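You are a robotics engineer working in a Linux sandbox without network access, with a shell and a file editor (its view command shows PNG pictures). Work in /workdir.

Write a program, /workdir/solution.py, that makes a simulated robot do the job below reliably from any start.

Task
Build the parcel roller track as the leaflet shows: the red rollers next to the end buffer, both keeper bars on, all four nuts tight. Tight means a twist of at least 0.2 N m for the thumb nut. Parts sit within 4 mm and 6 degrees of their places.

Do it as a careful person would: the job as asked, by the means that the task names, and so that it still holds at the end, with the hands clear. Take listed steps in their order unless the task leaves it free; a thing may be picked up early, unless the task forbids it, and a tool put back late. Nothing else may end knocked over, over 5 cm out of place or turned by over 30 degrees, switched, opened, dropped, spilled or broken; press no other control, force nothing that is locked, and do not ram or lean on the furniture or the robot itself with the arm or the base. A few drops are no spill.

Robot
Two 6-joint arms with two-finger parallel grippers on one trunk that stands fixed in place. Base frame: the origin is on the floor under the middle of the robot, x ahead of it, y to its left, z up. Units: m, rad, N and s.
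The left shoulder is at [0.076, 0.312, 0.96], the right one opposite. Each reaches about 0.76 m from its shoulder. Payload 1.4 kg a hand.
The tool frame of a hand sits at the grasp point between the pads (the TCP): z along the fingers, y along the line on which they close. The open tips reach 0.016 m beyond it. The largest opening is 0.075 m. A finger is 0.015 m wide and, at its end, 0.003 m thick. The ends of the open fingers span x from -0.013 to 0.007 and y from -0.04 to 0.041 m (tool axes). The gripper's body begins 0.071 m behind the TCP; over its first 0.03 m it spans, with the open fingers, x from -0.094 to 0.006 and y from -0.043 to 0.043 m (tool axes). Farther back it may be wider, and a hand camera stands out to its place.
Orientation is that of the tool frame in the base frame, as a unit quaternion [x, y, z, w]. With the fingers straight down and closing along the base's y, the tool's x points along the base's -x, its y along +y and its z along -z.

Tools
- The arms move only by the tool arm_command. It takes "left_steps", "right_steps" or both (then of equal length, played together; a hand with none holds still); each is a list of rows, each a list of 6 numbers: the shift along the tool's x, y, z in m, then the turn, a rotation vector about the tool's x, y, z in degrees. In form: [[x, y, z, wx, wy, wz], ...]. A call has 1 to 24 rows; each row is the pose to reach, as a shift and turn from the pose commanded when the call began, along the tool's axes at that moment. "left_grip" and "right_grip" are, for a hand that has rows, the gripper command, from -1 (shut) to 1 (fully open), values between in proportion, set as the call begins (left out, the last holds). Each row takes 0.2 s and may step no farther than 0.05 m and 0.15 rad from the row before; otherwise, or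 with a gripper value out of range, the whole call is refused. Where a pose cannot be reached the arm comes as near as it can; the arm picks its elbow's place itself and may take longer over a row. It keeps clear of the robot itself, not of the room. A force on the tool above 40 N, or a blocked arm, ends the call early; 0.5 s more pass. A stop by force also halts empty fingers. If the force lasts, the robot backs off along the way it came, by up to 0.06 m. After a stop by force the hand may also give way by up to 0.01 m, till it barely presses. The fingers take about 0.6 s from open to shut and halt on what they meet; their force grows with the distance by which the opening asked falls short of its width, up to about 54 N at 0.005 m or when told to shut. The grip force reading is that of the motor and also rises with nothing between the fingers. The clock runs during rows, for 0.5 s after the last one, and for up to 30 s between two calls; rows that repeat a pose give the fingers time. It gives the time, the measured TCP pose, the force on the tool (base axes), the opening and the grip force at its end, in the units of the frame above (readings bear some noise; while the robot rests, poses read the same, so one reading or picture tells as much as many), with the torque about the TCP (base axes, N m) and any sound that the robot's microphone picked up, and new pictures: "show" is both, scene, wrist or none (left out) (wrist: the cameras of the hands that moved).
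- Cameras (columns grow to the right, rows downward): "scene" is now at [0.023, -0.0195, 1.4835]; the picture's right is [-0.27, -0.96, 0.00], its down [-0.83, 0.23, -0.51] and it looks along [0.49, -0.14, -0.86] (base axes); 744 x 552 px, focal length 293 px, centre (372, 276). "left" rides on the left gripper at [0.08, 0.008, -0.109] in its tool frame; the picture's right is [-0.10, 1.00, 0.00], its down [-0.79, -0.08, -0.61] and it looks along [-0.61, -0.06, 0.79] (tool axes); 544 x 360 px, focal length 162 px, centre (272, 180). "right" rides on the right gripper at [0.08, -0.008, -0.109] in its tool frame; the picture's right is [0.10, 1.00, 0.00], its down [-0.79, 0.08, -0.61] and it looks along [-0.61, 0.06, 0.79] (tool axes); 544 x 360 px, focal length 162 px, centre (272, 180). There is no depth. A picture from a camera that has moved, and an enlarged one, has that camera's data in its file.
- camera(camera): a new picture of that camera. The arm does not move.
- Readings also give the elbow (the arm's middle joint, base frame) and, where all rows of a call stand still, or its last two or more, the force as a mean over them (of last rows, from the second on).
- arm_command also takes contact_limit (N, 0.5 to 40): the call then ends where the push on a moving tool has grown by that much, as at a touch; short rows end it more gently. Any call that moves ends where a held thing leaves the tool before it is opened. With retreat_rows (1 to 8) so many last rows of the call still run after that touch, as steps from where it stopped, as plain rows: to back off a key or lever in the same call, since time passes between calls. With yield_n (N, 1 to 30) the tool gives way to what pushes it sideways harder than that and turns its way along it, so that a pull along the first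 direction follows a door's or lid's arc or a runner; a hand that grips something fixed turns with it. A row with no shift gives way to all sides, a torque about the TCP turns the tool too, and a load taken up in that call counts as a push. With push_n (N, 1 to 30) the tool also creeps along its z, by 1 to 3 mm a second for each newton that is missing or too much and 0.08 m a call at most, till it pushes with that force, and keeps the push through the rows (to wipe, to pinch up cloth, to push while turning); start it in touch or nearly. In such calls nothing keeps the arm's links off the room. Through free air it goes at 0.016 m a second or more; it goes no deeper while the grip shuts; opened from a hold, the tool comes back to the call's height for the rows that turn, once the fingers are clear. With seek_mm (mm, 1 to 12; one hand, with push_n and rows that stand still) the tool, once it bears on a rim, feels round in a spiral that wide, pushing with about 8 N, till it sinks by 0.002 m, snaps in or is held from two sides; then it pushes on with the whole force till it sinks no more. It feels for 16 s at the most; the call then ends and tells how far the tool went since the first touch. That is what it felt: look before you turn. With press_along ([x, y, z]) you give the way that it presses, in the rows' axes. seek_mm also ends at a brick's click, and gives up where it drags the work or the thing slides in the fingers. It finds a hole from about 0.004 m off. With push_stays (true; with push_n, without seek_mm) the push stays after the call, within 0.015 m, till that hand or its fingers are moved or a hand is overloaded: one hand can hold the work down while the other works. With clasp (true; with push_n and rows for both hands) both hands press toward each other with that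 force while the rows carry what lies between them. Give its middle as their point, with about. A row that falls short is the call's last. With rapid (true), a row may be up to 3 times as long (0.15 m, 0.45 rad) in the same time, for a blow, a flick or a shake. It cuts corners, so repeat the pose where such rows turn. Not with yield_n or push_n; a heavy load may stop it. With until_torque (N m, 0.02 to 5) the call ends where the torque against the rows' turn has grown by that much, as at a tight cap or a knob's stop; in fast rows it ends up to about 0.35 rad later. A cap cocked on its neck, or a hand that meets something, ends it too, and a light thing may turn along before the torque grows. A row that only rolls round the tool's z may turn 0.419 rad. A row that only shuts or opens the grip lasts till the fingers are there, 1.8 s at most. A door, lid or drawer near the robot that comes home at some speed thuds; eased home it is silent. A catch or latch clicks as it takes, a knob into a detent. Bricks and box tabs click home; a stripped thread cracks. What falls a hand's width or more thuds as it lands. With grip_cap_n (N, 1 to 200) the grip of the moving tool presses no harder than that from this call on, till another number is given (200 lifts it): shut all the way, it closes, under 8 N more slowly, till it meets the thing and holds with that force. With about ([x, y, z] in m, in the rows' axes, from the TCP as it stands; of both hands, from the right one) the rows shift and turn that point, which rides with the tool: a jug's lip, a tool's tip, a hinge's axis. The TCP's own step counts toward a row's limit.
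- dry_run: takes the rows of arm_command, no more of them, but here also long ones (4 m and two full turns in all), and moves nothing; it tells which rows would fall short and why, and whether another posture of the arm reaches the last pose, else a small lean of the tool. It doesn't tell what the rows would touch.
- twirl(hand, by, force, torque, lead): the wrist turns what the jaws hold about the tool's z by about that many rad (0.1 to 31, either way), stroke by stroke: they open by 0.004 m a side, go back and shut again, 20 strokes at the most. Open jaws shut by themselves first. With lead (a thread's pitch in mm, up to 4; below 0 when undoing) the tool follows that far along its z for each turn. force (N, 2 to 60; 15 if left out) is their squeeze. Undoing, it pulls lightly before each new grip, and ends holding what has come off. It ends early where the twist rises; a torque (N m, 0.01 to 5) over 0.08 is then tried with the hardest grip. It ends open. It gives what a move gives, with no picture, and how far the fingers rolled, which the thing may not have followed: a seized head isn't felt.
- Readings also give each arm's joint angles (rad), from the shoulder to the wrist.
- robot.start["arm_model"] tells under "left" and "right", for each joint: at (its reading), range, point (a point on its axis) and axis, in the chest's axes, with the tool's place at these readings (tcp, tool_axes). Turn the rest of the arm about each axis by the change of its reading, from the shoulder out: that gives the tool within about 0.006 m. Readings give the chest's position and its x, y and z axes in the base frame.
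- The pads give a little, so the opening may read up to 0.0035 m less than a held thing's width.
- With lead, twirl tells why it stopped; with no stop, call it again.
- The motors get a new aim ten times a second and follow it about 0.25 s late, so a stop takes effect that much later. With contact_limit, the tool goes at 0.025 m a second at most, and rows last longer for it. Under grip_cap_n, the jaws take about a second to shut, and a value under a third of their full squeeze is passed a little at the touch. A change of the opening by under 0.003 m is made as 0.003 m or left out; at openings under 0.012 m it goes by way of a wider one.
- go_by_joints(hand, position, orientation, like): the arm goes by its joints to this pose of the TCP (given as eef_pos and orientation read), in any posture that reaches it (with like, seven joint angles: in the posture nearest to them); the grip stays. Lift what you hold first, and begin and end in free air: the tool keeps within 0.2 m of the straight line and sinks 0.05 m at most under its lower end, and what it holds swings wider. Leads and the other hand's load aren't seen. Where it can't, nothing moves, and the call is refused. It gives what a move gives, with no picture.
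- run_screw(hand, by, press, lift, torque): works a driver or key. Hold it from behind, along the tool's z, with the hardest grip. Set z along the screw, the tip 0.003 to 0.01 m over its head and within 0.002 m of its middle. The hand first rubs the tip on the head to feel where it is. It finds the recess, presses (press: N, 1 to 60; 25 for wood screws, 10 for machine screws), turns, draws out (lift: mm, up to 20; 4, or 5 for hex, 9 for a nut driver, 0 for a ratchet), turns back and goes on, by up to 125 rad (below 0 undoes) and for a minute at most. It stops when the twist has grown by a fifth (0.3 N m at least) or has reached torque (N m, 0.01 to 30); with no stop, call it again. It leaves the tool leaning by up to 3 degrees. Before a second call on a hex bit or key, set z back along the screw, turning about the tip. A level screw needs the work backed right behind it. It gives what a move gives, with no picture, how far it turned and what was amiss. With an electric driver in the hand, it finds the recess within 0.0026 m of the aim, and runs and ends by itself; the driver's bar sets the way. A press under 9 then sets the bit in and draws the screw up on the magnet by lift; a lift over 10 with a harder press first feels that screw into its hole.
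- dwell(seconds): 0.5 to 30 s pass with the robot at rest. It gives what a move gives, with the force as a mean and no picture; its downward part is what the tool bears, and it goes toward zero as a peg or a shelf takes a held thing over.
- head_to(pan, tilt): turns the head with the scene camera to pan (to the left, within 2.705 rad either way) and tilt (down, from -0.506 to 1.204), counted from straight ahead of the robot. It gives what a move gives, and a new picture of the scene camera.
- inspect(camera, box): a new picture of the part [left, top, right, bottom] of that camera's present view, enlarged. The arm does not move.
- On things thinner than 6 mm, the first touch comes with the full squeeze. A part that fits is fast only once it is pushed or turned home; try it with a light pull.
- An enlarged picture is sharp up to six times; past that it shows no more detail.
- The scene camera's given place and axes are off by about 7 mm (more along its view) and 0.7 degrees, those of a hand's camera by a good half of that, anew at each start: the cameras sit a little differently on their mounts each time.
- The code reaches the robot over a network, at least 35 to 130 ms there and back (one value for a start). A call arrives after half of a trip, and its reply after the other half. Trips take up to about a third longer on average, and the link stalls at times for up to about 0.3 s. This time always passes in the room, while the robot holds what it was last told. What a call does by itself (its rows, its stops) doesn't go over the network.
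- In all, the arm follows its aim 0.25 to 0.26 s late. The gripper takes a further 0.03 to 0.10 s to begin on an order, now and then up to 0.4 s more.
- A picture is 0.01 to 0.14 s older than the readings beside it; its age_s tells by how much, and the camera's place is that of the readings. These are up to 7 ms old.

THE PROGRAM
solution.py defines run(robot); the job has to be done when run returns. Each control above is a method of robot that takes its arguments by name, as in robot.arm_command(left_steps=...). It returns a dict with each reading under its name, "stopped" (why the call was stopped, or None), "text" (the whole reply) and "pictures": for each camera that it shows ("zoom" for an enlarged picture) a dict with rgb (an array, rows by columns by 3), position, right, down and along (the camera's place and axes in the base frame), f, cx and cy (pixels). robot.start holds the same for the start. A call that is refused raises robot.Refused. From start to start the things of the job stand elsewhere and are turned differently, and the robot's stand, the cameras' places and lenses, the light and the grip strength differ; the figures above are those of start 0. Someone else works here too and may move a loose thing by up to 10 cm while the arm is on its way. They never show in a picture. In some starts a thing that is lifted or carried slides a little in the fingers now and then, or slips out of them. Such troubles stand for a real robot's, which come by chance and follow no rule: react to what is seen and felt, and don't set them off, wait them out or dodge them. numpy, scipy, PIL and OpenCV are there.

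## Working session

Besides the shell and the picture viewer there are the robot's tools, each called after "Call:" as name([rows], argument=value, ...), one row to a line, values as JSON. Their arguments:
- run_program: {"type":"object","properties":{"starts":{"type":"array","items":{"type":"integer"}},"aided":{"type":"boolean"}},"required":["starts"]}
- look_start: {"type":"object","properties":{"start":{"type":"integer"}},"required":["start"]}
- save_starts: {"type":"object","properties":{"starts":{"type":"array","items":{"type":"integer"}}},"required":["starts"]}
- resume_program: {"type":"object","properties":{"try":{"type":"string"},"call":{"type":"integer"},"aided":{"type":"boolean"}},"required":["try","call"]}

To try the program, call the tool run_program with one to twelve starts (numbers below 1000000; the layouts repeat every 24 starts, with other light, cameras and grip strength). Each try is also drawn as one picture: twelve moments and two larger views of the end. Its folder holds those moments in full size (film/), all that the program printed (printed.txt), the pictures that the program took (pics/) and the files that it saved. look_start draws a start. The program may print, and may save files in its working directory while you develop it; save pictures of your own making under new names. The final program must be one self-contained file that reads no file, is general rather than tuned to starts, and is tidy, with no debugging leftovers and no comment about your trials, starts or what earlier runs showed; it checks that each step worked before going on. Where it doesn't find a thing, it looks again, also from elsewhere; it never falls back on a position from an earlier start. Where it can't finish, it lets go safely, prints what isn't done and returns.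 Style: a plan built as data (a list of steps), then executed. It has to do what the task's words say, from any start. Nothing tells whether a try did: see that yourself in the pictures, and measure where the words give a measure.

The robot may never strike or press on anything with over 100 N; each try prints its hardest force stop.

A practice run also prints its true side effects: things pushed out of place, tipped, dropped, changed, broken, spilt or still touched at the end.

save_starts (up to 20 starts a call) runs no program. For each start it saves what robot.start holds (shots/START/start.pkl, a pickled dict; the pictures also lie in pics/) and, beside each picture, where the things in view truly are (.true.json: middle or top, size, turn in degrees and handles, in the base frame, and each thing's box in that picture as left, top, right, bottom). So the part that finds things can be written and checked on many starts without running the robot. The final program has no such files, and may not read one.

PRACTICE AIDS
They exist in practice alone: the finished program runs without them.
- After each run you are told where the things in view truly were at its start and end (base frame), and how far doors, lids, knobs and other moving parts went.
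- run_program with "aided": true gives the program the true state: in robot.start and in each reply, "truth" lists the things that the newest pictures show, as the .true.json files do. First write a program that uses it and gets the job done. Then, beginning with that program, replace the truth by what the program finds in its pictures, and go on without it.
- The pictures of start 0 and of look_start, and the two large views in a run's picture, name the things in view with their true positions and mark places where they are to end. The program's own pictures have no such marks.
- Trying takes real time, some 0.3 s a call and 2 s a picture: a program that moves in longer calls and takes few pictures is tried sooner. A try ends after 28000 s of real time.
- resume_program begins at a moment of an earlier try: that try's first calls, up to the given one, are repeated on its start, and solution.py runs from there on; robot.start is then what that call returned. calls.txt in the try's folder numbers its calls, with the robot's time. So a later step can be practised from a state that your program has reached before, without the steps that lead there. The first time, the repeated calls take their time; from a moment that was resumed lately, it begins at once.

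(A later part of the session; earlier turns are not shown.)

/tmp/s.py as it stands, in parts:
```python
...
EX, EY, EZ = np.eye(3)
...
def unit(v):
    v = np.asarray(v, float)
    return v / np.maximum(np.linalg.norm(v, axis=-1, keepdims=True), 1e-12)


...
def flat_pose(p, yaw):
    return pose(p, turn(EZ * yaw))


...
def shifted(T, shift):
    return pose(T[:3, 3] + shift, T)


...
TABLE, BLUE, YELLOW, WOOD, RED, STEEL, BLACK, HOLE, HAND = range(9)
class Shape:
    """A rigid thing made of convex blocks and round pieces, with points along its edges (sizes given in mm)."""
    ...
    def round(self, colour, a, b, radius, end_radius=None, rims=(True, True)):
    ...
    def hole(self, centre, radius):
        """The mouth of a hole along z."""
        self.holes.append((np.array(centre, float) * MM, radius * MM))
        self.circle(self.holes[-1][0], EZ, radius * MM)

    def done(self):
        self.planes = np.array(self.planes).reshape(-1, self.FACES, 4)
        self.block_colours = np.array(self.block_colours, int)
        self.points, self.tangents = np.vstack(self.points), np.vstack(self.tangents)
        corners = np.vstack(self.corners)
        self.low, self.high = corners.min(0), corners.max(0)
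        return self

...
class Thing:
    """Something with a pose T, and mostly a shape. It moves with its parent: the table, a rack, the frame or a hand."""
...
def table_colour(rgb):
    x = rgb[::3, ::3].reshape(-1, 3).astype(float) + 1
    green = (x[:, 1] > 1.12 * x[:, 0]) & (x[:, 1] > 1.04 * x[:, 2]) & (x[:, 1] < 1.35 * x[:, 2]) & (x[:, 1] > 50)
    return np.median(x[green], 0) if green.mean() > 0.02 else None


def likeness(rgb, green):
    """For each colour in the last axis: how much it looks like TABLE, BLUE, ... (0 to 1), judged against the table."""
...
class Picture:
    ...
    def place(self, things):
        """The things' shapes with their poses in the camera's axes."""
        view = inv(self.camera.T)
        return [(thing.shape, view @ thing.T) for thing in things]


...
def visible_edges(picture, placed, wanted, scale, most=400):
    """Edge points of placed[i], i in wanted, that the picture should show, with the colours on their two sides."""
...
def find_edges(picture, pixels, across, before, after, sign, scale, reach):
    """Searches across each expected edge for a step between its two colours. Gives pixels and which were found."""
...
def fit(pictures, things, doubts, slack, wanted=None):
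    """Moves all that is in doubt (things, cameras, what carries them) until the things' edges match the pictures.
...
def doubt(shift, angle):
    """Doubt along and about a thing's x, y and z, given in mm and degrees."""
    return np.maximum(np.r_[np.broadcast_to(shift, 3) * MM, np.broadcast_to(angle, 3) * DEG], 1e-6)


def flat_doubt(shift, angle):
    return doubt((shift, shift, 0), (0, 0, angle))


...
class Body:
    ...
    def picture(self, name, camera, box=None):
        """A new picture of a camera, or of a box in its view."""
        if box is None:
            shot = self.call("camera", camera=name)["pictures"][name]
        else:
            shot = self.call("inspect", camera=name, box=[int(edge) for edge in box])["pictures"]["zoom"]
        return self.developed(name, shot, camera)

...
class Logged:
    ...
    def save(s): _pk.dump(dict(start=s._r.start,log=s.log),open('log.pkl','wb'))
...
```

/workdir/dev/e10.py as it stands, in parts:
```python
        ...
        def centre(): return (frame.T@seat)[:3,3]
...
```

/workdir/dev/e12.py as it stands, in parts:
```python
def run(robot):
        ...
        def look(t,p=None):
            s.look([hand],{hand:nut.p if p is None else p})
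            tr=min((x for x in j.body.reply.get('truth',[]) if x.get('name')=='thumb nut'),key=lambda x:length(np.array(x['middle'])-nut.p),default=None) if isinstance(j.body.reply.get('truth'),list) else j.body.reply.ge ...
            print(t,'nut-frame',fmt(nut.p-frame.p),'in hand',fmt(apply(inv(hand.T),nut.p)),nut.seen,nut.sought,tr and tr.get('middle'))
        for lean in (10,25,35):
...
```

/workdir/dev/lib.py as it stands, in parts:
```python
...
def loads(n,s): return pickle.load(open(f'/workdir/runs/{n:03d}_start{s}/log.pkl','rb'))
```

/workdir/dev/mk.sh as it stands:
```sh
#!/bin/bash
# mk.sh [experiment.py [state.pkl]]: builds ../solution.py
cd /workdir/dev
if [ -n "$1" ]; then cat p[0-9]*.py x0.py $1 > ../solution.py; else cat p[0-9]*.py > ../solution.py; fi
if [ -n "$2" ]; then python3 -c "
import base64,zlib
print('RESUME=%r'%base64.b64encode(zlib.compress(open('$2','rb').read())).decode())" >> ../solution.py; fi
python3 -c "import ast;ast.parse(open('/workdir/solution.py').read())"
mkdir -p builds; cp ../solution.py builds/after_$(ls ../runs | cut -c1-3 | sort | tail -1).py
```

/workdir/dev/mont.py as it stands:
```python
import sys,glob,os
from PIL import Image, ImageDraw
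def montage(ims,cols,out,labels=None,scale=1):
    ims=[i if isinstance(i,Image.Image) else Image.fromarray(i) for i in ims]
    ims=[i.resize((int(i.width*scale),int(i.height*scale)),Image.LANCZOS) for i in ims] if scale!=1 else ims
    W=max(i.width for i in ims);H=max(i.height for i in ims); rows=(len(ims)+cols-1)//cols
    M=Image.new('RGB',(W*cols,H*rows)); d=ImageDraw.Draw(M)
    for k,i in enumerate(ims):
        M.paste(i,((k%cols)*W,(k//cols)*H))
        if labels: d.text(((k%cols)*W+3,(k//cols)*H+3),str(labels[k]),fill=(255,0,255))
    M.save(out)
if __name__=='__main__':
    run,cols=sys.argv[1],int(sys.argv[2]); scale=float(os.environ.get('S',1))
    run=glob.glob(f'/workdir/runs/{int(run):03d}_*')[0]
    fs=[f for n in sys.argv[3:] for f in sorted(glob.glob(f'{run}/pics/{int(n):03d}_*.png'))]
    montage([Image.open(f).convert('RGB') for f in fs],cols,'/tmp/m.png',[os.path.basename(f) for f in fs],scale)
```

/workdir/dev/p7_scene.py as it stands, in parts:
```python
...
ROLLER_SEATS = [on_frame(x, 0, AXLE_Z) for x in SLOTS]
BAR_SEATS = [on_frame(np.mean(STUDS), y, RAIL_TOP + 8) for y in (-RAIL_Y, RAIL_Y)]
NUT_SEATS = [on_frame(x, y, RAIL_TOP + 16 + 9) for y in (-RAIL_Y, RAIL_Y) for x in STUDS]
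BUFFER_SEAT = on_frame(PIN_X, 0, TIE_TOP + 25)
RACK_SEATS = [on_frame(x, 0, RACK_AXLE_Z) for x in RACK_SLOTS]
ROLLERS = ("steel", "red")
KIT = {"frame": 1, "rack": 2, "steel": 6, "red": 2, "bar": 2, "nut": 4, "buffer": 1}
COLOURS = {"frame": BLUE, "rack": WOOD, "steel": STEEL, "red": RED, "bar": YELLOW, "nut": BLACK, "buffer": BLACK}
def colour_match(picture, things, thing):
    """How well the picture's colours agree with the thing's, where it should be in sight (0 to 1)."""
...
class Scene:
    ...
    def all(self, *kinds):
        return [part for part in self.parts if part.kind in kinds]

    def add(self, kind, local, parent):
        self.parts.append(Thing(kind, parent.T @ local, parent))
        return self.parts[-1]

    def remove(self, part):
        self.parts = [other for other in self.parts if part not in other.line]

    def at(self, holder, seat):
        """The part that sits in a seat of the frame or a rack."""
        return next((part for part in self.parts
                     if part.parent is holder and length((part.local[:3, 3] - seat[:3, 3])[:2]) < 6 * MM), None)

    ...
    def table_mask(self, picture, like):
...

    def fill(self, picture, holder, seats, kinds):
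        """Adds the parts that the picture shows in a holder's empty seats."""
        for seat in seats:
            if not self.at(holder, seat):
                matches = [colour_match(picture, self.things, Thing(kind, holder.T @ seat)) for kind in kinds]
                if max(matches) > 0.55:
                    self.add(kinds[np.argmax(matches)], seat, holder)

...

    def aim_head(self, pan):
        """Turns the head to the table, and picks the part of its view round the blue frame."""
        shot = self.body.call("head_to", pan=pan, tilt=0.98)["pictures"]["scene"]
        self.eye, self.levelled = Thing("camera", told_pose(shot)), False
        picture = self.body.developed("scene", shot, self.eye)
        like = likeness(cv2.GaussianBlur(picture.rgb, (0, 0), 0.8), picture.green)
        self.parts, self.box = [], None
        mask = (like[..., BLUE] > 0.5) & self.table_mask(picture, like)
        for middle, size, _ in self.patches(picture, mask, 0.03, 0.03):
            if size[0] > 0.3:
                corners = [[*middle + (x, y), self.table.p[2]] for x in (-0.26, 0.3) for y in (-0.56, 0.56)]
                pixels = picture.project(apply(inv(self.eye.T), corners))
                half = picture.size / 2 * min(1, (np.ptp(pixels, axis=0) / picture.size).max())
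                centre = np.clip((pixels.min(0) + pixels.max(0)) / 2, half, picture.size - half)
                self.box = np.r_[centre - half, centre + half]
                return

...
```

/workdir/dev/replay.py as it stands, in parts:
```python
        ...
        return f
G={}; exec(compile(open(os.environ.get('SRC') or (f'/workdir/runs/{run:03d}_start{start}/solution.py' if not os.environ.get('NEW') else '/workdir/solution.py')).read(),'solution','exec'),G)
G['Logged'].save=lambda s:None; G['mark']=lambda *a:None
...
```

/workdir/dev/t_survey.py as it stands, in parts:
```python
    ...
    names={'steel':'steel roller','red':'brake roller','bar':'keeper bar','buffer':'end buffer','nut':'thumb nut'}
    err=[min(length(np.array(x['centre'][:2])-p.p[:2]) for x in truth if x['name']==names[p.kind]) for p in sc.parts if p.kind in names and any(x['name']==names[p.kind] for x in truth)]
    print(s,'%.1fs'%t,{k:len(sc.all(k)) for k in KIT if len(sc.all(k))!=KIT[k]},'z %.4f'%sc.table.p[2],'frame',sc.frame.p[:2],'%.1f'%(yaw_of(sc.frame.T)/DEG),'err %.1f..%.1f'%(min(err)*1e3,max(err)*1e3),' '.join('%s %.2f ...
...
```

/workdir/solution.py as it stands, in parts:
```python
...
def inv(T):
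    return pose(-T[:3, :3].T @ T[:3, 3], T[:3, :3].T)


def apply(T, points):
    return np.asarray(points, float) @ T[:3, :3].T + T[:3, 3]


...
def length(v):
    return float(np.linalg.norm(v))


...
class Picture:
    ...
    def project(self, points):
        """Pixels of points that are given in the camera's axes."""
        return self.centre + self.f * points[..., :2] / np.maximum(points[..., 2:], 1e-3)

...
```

View /workdir/start0/pics/000_scene.png

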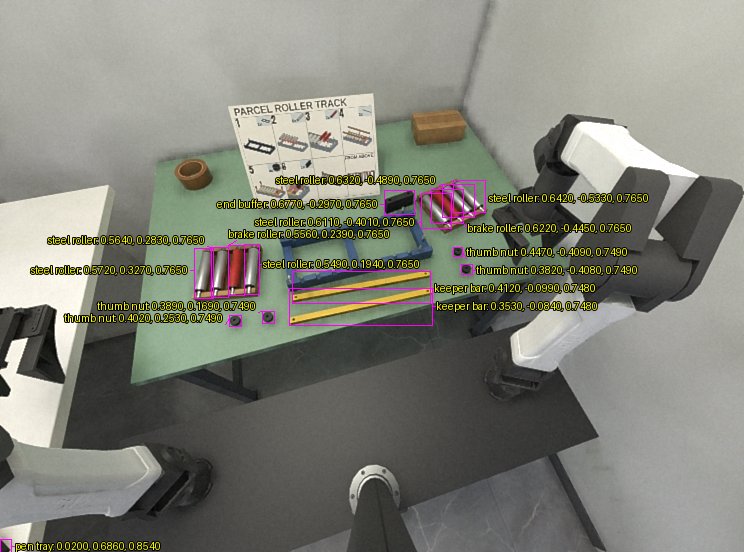

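```bash
cd /workdir/dev && cat > t_c.py <<'EOF'
from lib import *
from PIL import Image
L=loads(18,0)
print([l['name'] for l in L['log']])
for l in L['log']:
    if l['name']=='inspect' and l['args']['camera']=='scene':
        shot=l['reply']['pictures']['zoom']; print(l['args'])
        Image.fromarray(shot['rgb'][...,:3]).save('/tmp/z.png')
        g=table_colour(shot['rgb']); like=likeness(cv2.GaussianBlur(shot['rgb'][...,:3].astype(np.float32),(0,0),0.8),g)
        im=np.zeros(shot['rgb'].shape[:2]+(3,),np.uint8); im[like[...,BLUE]>0.5]=(0,0,255); im[like[...,YELLOW]>0.5]=(255,255,0); im[like[...,RED]>0.5]=(255,0,0)
        montage([shot['rgb'][...,:3],im],2,'/tmp/m.png')
        for t in l['reply']['truth'] if isinstance(l['reply']['truth'],list) else l['reply']['truth']['things']: print(t['name'],t['centre'],t.get('yaw'))
EOF
python3 t_c.py
```

```text
['arm_command', 'arm_command', 'inspect', 'arm_command', 'camera', 'inspect']
{'camera': 'scene', 'box': [201, 120, 631, 439]}
steel roller [0.489, -0.032, 0.78] -90.0
steel roller [0.488, 0.013, 0.78] -90.0
steel roller [0.488, 0.058, 0.78] -90.0
steel roller [0.489, -0.166, 0.78] -89.0
steel roller [0.489, -0.077, 0.78] -90.0
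steel roller [0.488, -0.121, 0.78] -89.0
brake roller [0.49, -0.211, 0.78] -89.0
brake roller [0.49, -0.256, 0.78] -90.0
keeper bar [0.563, -0.098, 0.793] -90.0
keeper bar [0.412, -0.099, 0.793] -90.0
end buffer [0.677, -0.297, 0.765] -171.0
thumb nut [0.389, 0.169, 0.749] -17.0
thumb nut [0.402, 0.253, 0.749] -78.0
thumb nut [0.447, -0.409, 0.749] -70.0
thumb nut [0.414, -0.286, 0.81] 24.0
pen tray [0.02, 0.686, 0.854] -44.0
```

View /tmp/m.png

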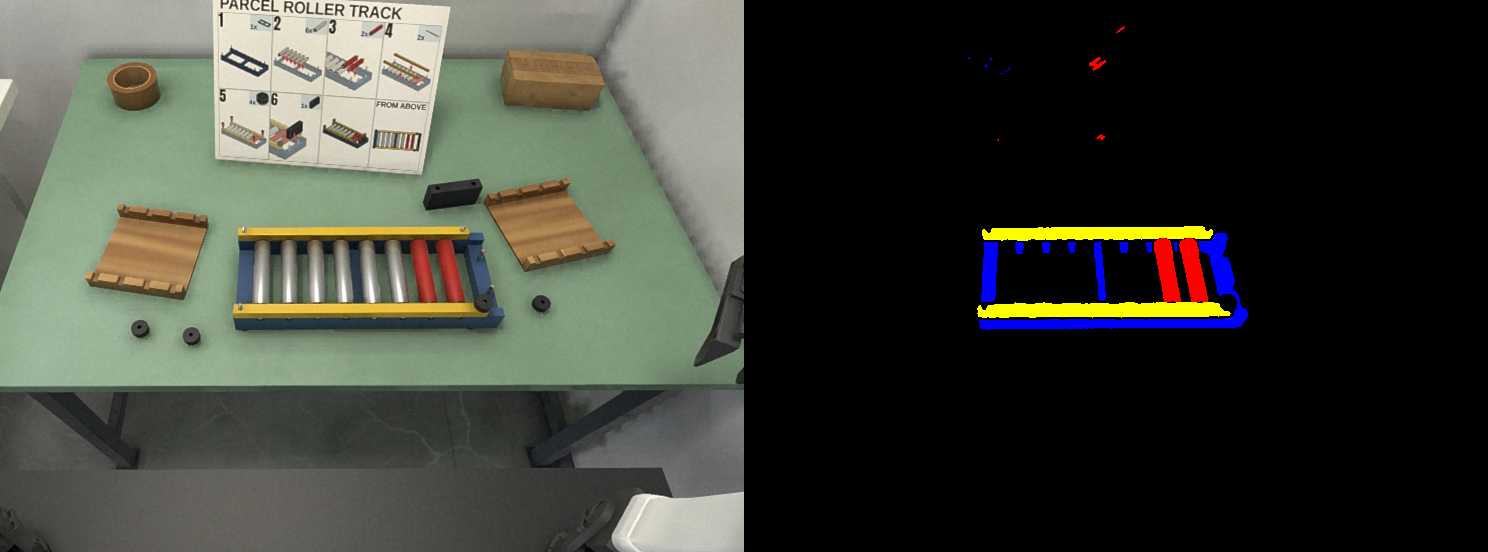

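```bash
cd /workdir/dev && python3 - <<'EOF'
s=open('p7_scene.py').read()
a=s.index("    def fill(self"); b=s.index("    def aim_head")
new='''    def fill(self, picture, holder, seats, kinds, rises=(0,)):
        """Adds the parts that the picture shows in a holder's empty seats, or that much above them."""
        for seat in seats:
            if not self.at(holder, seat):
                options = [Thing(kind, holder.T @ shifted(seat, EZ * rise), holder) for kind in kinds for rise in rises]
                matches = [colour_match(picture, self.things, option) for option in options]
                if max(matches) > 0.55:
                    self.parts.append(options[np.argmax(matches)])

    def tried(self, picture, kind, local, load):
        """Fits a part from a guess of its pose and its load. Gives its score, and the part with what it truly holds."""
        part = self.add(kind, local, self.table)
        group = [part] + [self.add(*item, part) for item in load]
        doubts = {part: flat_doubt(10, 0 if kind == "nut" else 8)}
        if kind == "frame" and not self.levelled:
            doubts[picture.camera] = doubt((0, 0, 15), 0)
        level = picture.camera.local
        fit([picture], self.things, doubts, (0.025, 0.014, 0.008), group)
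        if kind == "rack":
            self.fill(picture, part, RACK_SEATS, ROLLERS)
        elif kind == "frame":
            self.parts = [other for other in self.parts
                          if other.parent is not part or colour_match(picture, self.things, other) > 0.5]
            self.fill(picture, part, BAR_SEATS, ("bar",))
            self.fill(picture, part, ROLLER_SEATS, ROLLERS)
            if all(self.at(part, seat) for seat in BAR_SEATS):
                self.fill(picture, part, NUT_SEATS, ("nut",), (0, 0.006))
                self.fill(picture, part, [BUFFER_SEAT], ("buffer",))
        group = [other for other in self.parts if part in other.line]
        score = fit([picture], self.things, doubts, (0.006, 0.004), group) * colour_match(picture, self.things, part)
        self.remove(part)
        level, picture.camera.local = picture.camera.local, level
        return score, group, level

    def find_all(self, picture):
        """Finds anew all that is not in a hand. What the frame was known to hold is checked and kept."""
        frame = self.frame
        load = [(part.kind, part.local) for part in self.parts if part.parent is frame]
        self.parts = [part for part in self.parts if part.parent in self.body.hands]
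        like = likeness(cv2.GaussianBlur(picture.rgb, (0, 0), 0.8), picture.green)
        inside = self.table_mask(picture, like)
        for kind in ("frame", "rack", "bar", "buffer", "nut", "red", "steel"):
            mask = (like[..., COLOURS[kind]] > 0.5) & inside
            while len(self.all(kind)) < KIT[kind]:
                guesses = list(self.guesses(picture, kind, mask))[:8]
                if kind == "frame" and frame:
                    guesses.append([frame.local])
                found = [max((self.tried(picture, kind, T, load * (kind == "frame")) for T in options),
                             key=lambda trial: trial[0]) for options in guesses]
                found = sorted((trial for trial in found if trial[0] > 0.3), key=lambda trial: -trial[0])
                if not found:
                    break
                for score, group, picture.camera.local in found[:KIT[kind] - len(self.all(kind))]:
                    self.parts += group
                    group[0].score = score
        doubts = {part: flat_doubt(3, 0 if part.kind == "nut" else 2) for part in self.parts if part.parent is self.table}
        if self.frame and not self.levelled:
            doubts.update({self.table: doubt((0, 0, 3), 0), picture.camera: doubt(7, 0.5)})
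            self.levelled = True
        if doubts:
            fit([picture], self.things, doubts, (0.008, 0.005, 0.004))

'''
open('p7_scene.py','w').write(s[:a]+new+s[b:])
s=open('e12.py').read()
s=s.replace("x['middle']","x['centre']").replace("tr.get('middle')","tr.get('centre')")
open('e12.py','w').write(s)
EOF
./mk.sh e12.py ../runs/016_start0/state_end.pkl && NEW=1 MAG=2 python3 replay.py 18 0 1
```

```text
end done
```

View /tmp/m.png

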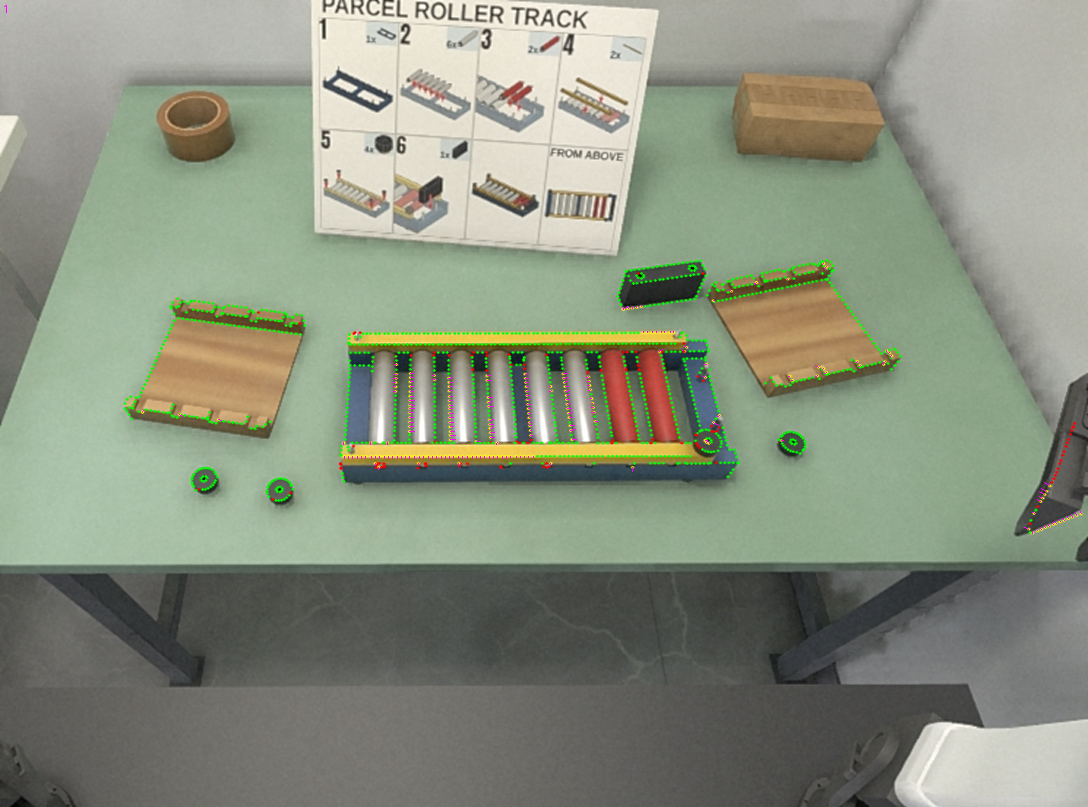

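Call:
resume_program(try="016_start0", call=488, aided=true)

```text
start 0: the program crashed; ended at 629 s after 43 calls; force stops 0; side effects: track nut is still touched; picture: runs/019_start0/film.png
truly, at the start (base frame, m): steel roller middle [0.572, 0.327, 0.765], turned -100.0 degrees; steel roller middle [0.564, 0.283, 0.765], turned -100.0 degrees; steel roller middle [0.549, 0.194, 0.765], turned -100.0 degrees; steel roller middle [0.611, -0.401, 0.765], turned -77.0 degrees; steel roller middle [0.632, -0.489, 0.765], turned -77.0 degrees; steel roller middle [0.642, -0.533, 0.765], turned -77.0 degrees; brake roller middle [0.556, 0.239, 0.765], turned -100.0 degrees; brake roller middle [0.622, -0.445, 0.765], turned -77.0 degrees; keeper bar middle [0.353, -0.084, 0.748], turned -93.0 degrees; keeper bar middle [0.412, -0.099, 0.748], turned -94.0 degrees; end buffer middle [0.677, -0.297, 0.765], turned -171.0 degrees; thumb nut middle [0.389, 0.169, 0.749], turned -17.0 degrees; thumb nut middle [0.402, 0.253, 0.749], turned -78.0 degrees; thumb nut middle [0.447, -0.409, 0.749], turned -70.0 degrees; thumb nut middle [0.382, -0.408, 0.749], turned -25.0 degrees; pen tray middle [0.02, 0.686, 0.854], turned -44.0 degrees
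truly, at the end (base frame, m): steel roller middle [0.489, -0.032, 0.78], turned -90.0 degrees; steel roller middle [0.488, 0.013, 0.78], turned -90.0 degrees; steel roller middle [0.488, 0.058, 0.78], turned -90.0 degrees; steel roller middle [0.489, -0.166, 0.78], turned -89.0 degrees; steel roller middle [0.489, -0.077, 0.78], turned -90.0 degrees; steel roller middle [0.488, -0.121, 0.78], turned -89.0 degrees; brake roller middle [0.49, -0.211, 0.78], turned -89.0 degrees; brake roller middle [0.49, -0.256, 0.78], turned -90.0 degrees; keeper bar middle [0.563, -0.098, 0.793], turned -90.0 degrees; keeper bar middle [0.412, -0.099, 0.793], turned -90.0 degrees; end buffer middle [0.677, -0.297, 0.765], turned -171.0 degrees; thumb nut middle [0.389, 0.169, 0.749], turned -17.0 degrees; thumb nut middle [0.554, 0.079, 0.833], turned -96.0 degrees; thumb nut middle [0.447, -0.409, 0.749], turned -70.0 degrees; thumb nut middle [0.414, -0.286, 0.81], turned 24.0 degrees; roller rest middle [0.557, 0.261, 0.754], turned -100.0 degrees
[] [('frame', 'table'), ('steel', 'frame'), ('steel', 'frame'), ('red', 'frame'), ('steel', 'frame'), ('steel', 'frame'), ('steel', 'frame'), ('red', 'frame'), ('steel', 'frame'), ('bar', 'frame'), ('bar', 'frame'), ('nut', 'frame'), ('rack', 'table'), ('rack', 'table'), ('buffer', 'table'), ('nut', 'table'), ('nut', 'table'), ('nut', 'table')]
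MARK surveyed call 491
hover10 nut-frame -87.1 366.0   9.0 in hand  12.5  -9.5  46.6 146 172 [0.402, 0.253, 0.749]
grasp nut-frame -87.4 365.5   9.0 in hand   0.7   0.9  14.3 158 178 [0.402, 0.253, 0.749]
shut nut-frame -86.8 365.0   8.6 in hand  -0.3   0.2  14.4 114 125 [0.402, 0.253, 0.749]
hover25 nut-frame -87.2 364.6   8.6 in hand  17.3  -0.2  46.4 156 172 [0.402, 0.253, 0.749]
grasp nut-frame -86.3 364.0   8.6 in hand   1.8  -0.6  16.0 157 175 [0.402, 0.253, 0.749]
shut nut-frame -85.7 364.6   8.5 in hand   2.1   0.1  15.9 119 128 [0.402, 0.253, 0.749]
hover35 nut-frame -86.0 364.7   8.5 in hand  21.2  -2.6  43.7 156 173 [0.402, 0.253, 0.749]
grasp nut-frame -84.9 364.3   8.5 in hand   4.1   1.2  17.0 127 146 [0.402, 0.253, 0.749]
shut nut-frame -85.3 363.7   8.6 in hand   4.0   0.0  17.1 102 111 [0.402, 0.252, 0.749]
over nut-frame  75.0 201.3  89.9 in hand   4.1   0.1  17.0 122 130 [0.561, 0.086, 0.83]
Traceback (most recent call last):
  File "solution.py", line 1584, in run
    j.bring_over(nut,frame,turned,0.029); j.step_to(j.goals(nut,frame,turned,0.019)); look('over',nut.p-0.008*EZ)
    ~~~~~~~~~~~~^^^^^^^^^^^^^^^^^^^^^^^^
  File "solution.py", line 1162, in bring_over
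    self.see(hands, part, holder)
    ~~~~~~~~^^^^^^^^^^^^^^^^^^^^^
  File "solution.py", line 1123, in see
    raise Trouble(f"the {part.kind} is not where it was ({part.seen} of {part.sought} edge points)")
<run_path>.Trouble: the frame is not where it was (32 of 108 edge points)
```

```bash
cd /workdir/dev && V=1 MAG=1.3 python3 replay.py 19 0 3 9 10 | grep look
```

```text
   look 1 call 3 find_all [] None 1
   look 2 call 6 look ['  5.2   7.6   0.1  -0.2   0.2   0.7'] 0.8686006825938567 2
   look 3 call 9 look ['  0.9   0.3  -1.2  -0.2   0.0   0.0'] 0.8003731343283582 1
   look 4 call 12 look [' -0.3   0.1   0.3   0.1  -0.1  -0.2'] 0.7955010224948875 1
   look 5 call 17 look ['  1.1  -0.4   1.2  -0.1   0.1   0.1'] 0.8304195804195804 1
   look 6 call 20 look [' -0.0   0.2   0.5  -0.3   0.1   0.1'] 0.7633451957295374 1
   look 7 call 23 look [' -0.1  -0.6   0.0   0.3  -0.1   0.0'] 0.7664783427495292 1
   look 8 call 28 look ['  0.3   0.5   1.1  -0.1   0.1   0.1'] 0.7936507936507936 1
   look 9 call 31 look ['  0.5  -0.1   0.2  -0.2  -0.2   0.2'] 0.7527272727272727 2
   look 10 call 34 look [' -0.3   0.2  -0.1   0.2   0.1  -0.1'] 0.7841845140032949 8
```

View /tmp/m.png

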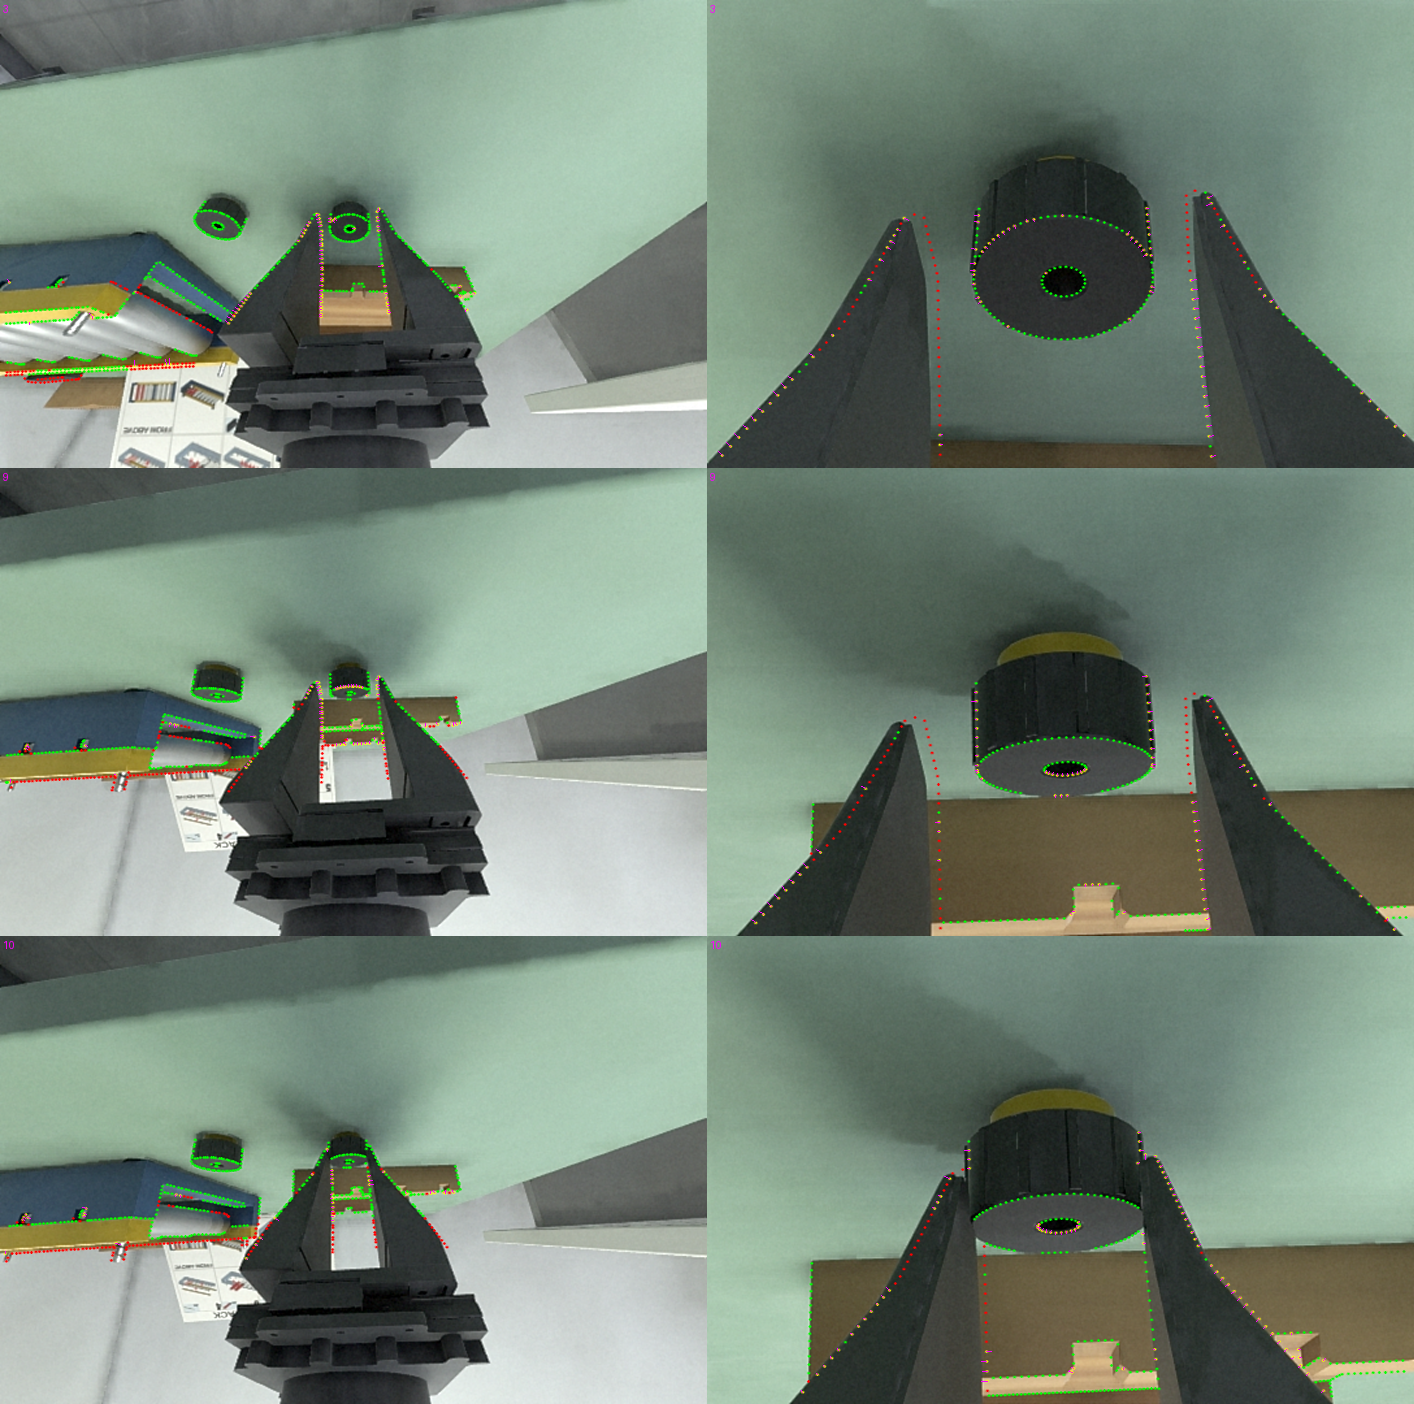

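```bash
cd /workdir/dev && cat > t_d.py <<'EOF'
"""dump looks of a replay: pictures + things"""
import sys,pickle,os
from lib import *
run,start=int(sys.argv[1]),int(sys.argv[2])
L=loads(run,start)
class End(BaseException): pass
class Fake:
    class Refused(Exception): pass
    start=L['start']; i=0
    def __getattr__(s,name):
        def f(**k):
            if s.i>=len(L['log']): raise End()
            s.i+=1; return L['log'][s.i-1]['reply']
        return f
G={}; exec(compile(open(f'/workdir/runs/{run:03d}_start{start}/solution.py').read(),'solution','exec'),G)
G['Logged'].save=lambda s:None; G['mark']=lambda *a:None
out=[]; old=G['Scene'].look; fake=Fake()
def new(s,*a,**k):
    r=old(s,*a,**k)
    out.append(dict(pics=[dict(rgb=p.rgb.astype(np.uint8),f=p.f,cx=p.centre[0],cy=p.centre[1],T=p.camera.T,green=p.green) for p in s.pictures],parts=[(p.kind,p.T,p.parent.kind) for p in s.parts],hands=[(h.T,h.opening) for h in s.body.hands],truth=s.body.reply.get('truth')))
    return r
G['Scene'].look=new
os.chdir('/tmp')
try: G['run'](fake)
except BaseException as e: print(repr(e))
pickle.dump(out,open('/tmp/looks.pkl','wb'))
EOF
python3 t_d.py 19 0 >/dev/null; cat > t_e.py <<'EOF'
from lib import *
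from scipy.optimize import least_squares
looks=pickle.load(open('/tmp/looks.pkl','rb'))
print([t for t in looks[0]['truth'] if t['name']=='thumb nut'][0])
ims=[]
for i,lk in enumerate(looks[:10]):
    p=lk['pics'][-1]; pic=Picture(p,Thing('camera',p['T']),p['green'])
    T=min((T for k,T,_ in lk['parts'] if k=='nut'),key=lambda T:length(T[:3,3]-lk['hands'][0][0][:3,3]))
    c=pic.project(apply(inv(p['T']),T[:3,3]))
    x0,y0=int(c[0]-100),int(c[1]-90)
    im=pic.rgb[max(y0,0):y0+180,max(x0,0):x0+200]
    ims.append(cv2.resize((np.clip(im/160,0,1)**0.55*255).astype(np.uint8),(500,450),interpolation=cv2.INTER_CUBIC))
montage([ims[k] for k in (0,1,4,6,7,9)],3,'/tmp/m.png')
EOF
python3 t_e.py
```

```text
{'name': 'thumb nut', 'centre': [0.389, 0.169, 0.749], 'size': [0.027, 0.027, 0.018], 'yaw': -17.0, 'tilt': 0, 'foot_top_z': [0.74, 0.758]}
```

View /tmp/m.png

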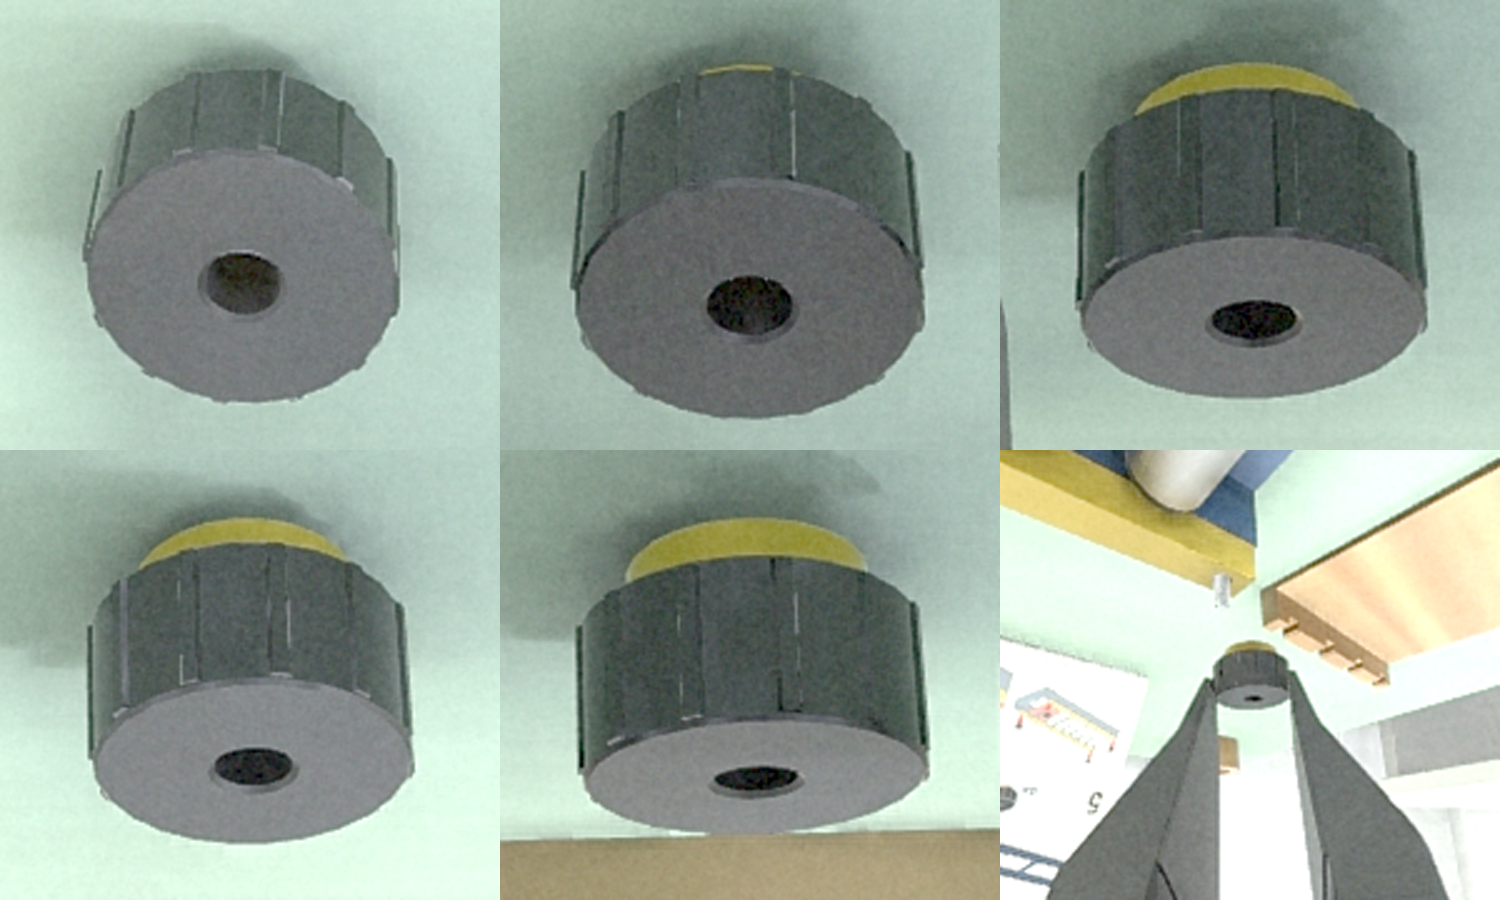

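```bash
cd /workdir/dev && cat > t_e.py <<'EOF'
from lib import *
looks=pickle.load(open('/tmp/looks.pkl','rb'))
def shape(rt,rb,zb,rboss):
    s=Shape(); s.round(BLACK,(0,0,zb),(0,0,9),rb,rt); s.round(YELLOW,(0,0,-9),(0,0,zb),rboss,rims=(True,False)); s.hole((0,0,9),3.3); s.done()
    s.edges=lambda eye:(s.points,s.tangents); return s
ims=[]
for par in [(12.7,13,-5,9),(12.7,13,-4.5,9),(12.7,13,-4,9),(12.7,13,-5,9.5),(12.7,13,-5,10),(12.5,13,-5,10),(13,13,-5,10)]:
    sh=shape(*par); print(par)
    for i in (0,1,3,4,6,7,8):
        lk=looks[i]; p=lk['pics'][-1]; pic=Picture(p,Thing('camera',p['T']),p['green'])
        T=min((T for k,T,_ in lk['parts'] if k=='nut'),key=lambda T:length(T[:3,3]-lk['hands'][0][0][:3,3]))
        F=next(T for k,T,_ in lk['parts'] if k=='frame')
        nut=Thing('nut',flat_pose(T[:3,3],0),shape=sh)
        fit([pic],[nut],{nut:doubt(10,(0.1,0.1,0))},(0.012,0.008,0.004,0.004))
        placed=pic.place([nut]); owner,local,X,across,be,af,sg=visible_edges(pic,placed,[0],1)
        px=pic.project(X); found,ok=find_edges(pic,px,across,be,af,sg,1,4)
        # residual in mm along the model's outward direction, per circle
        res=((found-px)*across).sum(1); r=np.hypot(local[:,0],local[:,1]); txt=''
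        out=pic.project(apply(placed[0][1],local*[1.01,1.01,1]))-px; sgn=np.sign((out*across).sum(1))
        cam=apply(inv(nut.T),p['T'][:3,3]); near=unit(local[:,:2])@unit(cam[:2])
        for name,m in (('topN',(local[:,2]>.008)&(r>.01)&(near>.5)),('topS',(local[:,2]>.008)&(r>.01)&(abs(near)<.5)),('topF',(local[:,2]>.008)&(r>.01)&(near<-.5)),('bot',(abs(local[:,2])<.007)),('boss',local[:,2]<-.008),('hole',r<.005)):
            m=m&ok; txt+=' %s %5.2f(%2d)'%(name,np.median(res[m]*sgn[m]) if m.any() else 0,m.sum())
        print('  ',i,'%5.1f %5.1f %4.1f'%tuple((nut.p-F[:3,3])*1e3),txt)
EOF
python3 t_e.py
```

```text
(12.7, 13, -5, 9)
   0 -89.9 366.3 13.2  topN  0.32(23) topS  1.31(21) topF  0.31(26) bot -1.82(38) boss  0.00( 0) hole -0.79(24)
   1 -90.8 365.9 12.5  topN  0.26(26) topS  0.26(21) topF -0.06(26) bot -0.25(34) boss  0.00( 0) hole -0.64(24)
   3 -91.4 365.0 12.3  topN  1.93(26) topS  0.41(20) topF -0.00(27) bot -0.57(32) boss  0.00( 0) hole -0.87(24)
   4 -90.6 364.5 11.0  topN  0.00(26) topS  0.24(22) topF -0.01(27) bot -2.22(19) boss -0.89( 9) hole  0.36(24)
   6 -90.3 365.1 11.2  topN  0.06(26) topS  0.48(22) topF -0.03(27) bot -1.42(22) boss -0.88( 4) hole -0.68(24)
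   7 -89.2 364.5 10.1  topN  0.30(26) topS  0.55(22) topF  0.19(14) bot -2.24(14) boss -0.51(15) hole  0.29(23)
   8 -89.4 364.0 10.1  topN  0.29(26) topS  0.40(17) topF  0.14(15) bot -2.45(16) boss -0.49(18) hole  0.23(24)
(12.7, 13, -4.5, 9)
   0 -90.1 366.4 13.4  topN  0.40(23) topS  1.19(21) topF  0.22(26) bot -1.16(38) boss  0.00( 0) hole -0.93(24)
   1 -90.3 365.8 12.1  topN  0.57(26) topS  0.58(22) topF  0.01(26) bot -1.64(37) boss  0.00( 0) hole -0.74(24)
   3 -91.1 364.9 12.1  topN  2.18(26) topS  0.47(20) topF -0.02(27) bot -1.81(29) boss  0.00( 0) hole -0.88(24)
   4 -90.1 364.5 10.8  topN  0.27(26) topS  0.48(22) topF  0.05(27) bot -2.37(30) boss -0.42(11) hole  0.57(24)
   6 -89.8 365.0 10.9  topN  0.19(26) topS  0.64(22) topF  0.01(27) bot -1.88(26) boss -0.56( 5) hole -0.09(24)
   7 -88.6 364.7  9.9  topN  0.34(26) topS  0.97(22) topF  0.26(15) bot -3.61(38) boss -0.39(18) hole -0.07(23)
   8 -89.4 364.1 10.1  topN  0.28(26) topS  0.38(17) topF  0.16(15) bot -3.37(33) boss -0.39(21) hole  0.22(24)
(12.7, 13, -4, 9)
   0 -90.2 366.5 13.5  topN  0.31(23) topS  1.27(21) topF  0.20(26) bot -0.33(38) boss  0.00( 0) hole -1.09(24)
   1 -90.2 365.8 12.0  topN  0.67(26) topS  0.78(22) topF  0.04(26) bot -0.72(33) boss  0.00( 0) hole -0.65(24)
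   3 -89.9 364.7 11.2  topN  2.32(25) topS  0.93(20) topF  0.09(27) bot -0.58(32) boss -0.68( 2) hole -0.49(24)
   4 -89.9 364.5 10.7  topN  0.38(26) topS  0.57(22) topF  0.05(27) bot -1.45(36) boss -0.19(14) hole  0.61(24)
   6 -89.5 365.0 10.7  topN  0.36(26) topS  0.67(22) topF  0.05(27) bot -1.38(37) boss -0.18( 8) hole  0.00(24)
   7 -88.4 364.6  9.9  topN  0.79(26) topS  0.93(22) topF  0.06(14) bot -0.81(38) boss  0.34(20) hole  0.63(23)
   8 -88.8 364.0 10.0  topN  0.49(26) topS  0.50(17) topF  0.12(15) bot -1.03(37) boss  0.25(23) hole  0.45(23)
(12.7, 13, -5, 9.5)
   0 -89.9 366.3 13.2  topN  0.32(23) topS  1.31(21) topF  0.31(26) bot -1.82(38) boss  0.00( 0) hole -0.79(24)
   1 -90.8 365.9 12.5  topN  0.26(26) topS  0.26(21) topF -0.06(26) bot -0.25(34) boss  0.00( 0) hole -0.64(24)
   3 -91.3 364.9 12.2  topN  2.04(26) topS  0.45(20) topF  0.01(27) bot -1.67(28) boss  4.05( 1) hole -0.65(24)
   4 -90.7 364.5 11.1  topN -0.05(26) topS  0.17(22) topF -0.00(27) bot -2.43(17) boss -2.78(10) hole  0.28(24)
   6 -90.3 365.1 11.2  topN  0.05(26) topS  0.37(22) topF -0.03(27) bot -1.71(20) boss -2.73( 3) hole -0.69(24)
   7 -86.1 364.3  8.9  topN  0.26(26) topS  1.80(21) topF  1.40(15) bot -2.40(18) boss -0.10(18) hole -1.06(23)
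   8 -87.4 363.7  9.5  topN  0.86(26) topS  1.19(17) topF  0.28(15) bot -2.09(19) boss -0.19(23) hole  0.36(23)
(12.7, 13, -5, 10)
   0 -89.9 366.3 13.2  topN  0.32(23) topS  1.31(21) topF  0.31(26) bot -1.82(38) boss  0.00( 0) hole -0.79(24)
   1 -90.6 365.9 12.3  topN  0.38(26) topS  0.46(21) topF -0.04(26) bot -1.25(29) boss  0.00( 0) hole -0.70(24)
   3 -91.1 364.9 12.1  topN  2.18(26) topS  0.46(20) topF -0.02(27) bot -1.94(24) boss  0.00( 0) hole -0.88(24)
   4 -86.9 364.0  9.2  topN  2.31(26) topS  1.86(21) topF -0.09(27) bot -1.96(37) boss  0.07(15) hole  1.03(24)
   6 -86.0 364.4  8.9  topN  2.01(22) topS  2.00(20) topF -0.01(27) bot -1.95(37) boss -0.07(10) hole  0.73(24)
   7 -83.1 364.1  7.6  topN  0.11(26) topS  2.96(19) topF  2.62(14) bot -3.15(38) boss  0.03(20) hole -0.82(24)
   8 -85.0 363.6  8.8  topN  2.40(26) topS  1.03(17) topF -0.07(14) bot -1.69(37) boss  0.15(24) hole  1.23(24)
(12.5, 13, -5, 10)
   0 -88.9 366.3 12.3  topN  3.16(15) topS  1.80(21) topF  0.03(26) bot -0.23(38) boss  0.00( 0) hole -0.68(24)
   1 -92.1 366.0 13.8  topN  1.43(26) topS  0.61(22) topF -0.03(26) bot -0.05(31) boss -0.48( 1) hole -0.96(24)
   3 -87.4 364.5  9.5  topN  3.62(13) topS  2.42(20) topF -0.12(26) bot -0.28(33) boss -0.37( 3) hole  0.45(24)
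   4 -87.2 364.0  9.5  topN  3.03(25) topS  2.71(19) topF -0.08(26) bot -1.92(37) boss  0.07(14) hole  1.04(24)
   6 -86.4 364.5  9.2  topN  3.15(22) topS  2.69(19) topF -0.17(26) bot -1.75(37) boss  0.07( 9) hole  0.91(24)
   7 -82.4 364.1  7.3  topN  0.16(26) topS  2.39(11) topF  3.69(15) bot -3.19(38) boss  0.01(20) hole -0.40(24)
   8 -85.2 363.6  9.0  topN  3.08(26) topS  1.39(16) topF -0.01(14) bot -1.66(37) boss  0.18(24) hole  1.44(24)
(13, 13, -5, 10)
   0 -88.1 366.1 10.6  topN  0.38(23) topS  1.23(20) topF  0.12(27) bot -0.50(38) boss  0.00( 0) hole -0.80(24)
   1 -87.8 365.5  9.7  topN  0.49(27) topS  1.16(22) topF -0.01(27) bot -0.42(30) boss  0.00( 0) hole -0.18(24)
   3 -87.7 364.5  9.3  topN  2.60(27) topS  0.61(21) topF  0.02(27) bot -1.23(33) boss -2.21( 3) hole -0.50(24)
   4 -87.0 364.1  9.1  topN  0.29(27) topS  0.54(21) topF  0.03(27) bot -2.34(37) boss -1.03(13) hole  0.02(24)
   6 -86.8 364.7  9.1  topN  0.08(27) topS  0.83(21) topF -0.01(27) bot -2.24(32) boss -1.69(10) hole -0.19(24)
   7 -85.6 364.2  8.9  topN  0.46(27) topS  0.69(20) topF  0.25(16) bot -3.38(35) boss -0.44(21) hole  0.68(24)
   8 -84.5 363.4  8.4  topN  0.56(27) topS  1.32(16) topF  0.53(14) bot -2.42(36) boss -0.02(24) hole  0.32(24)
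```

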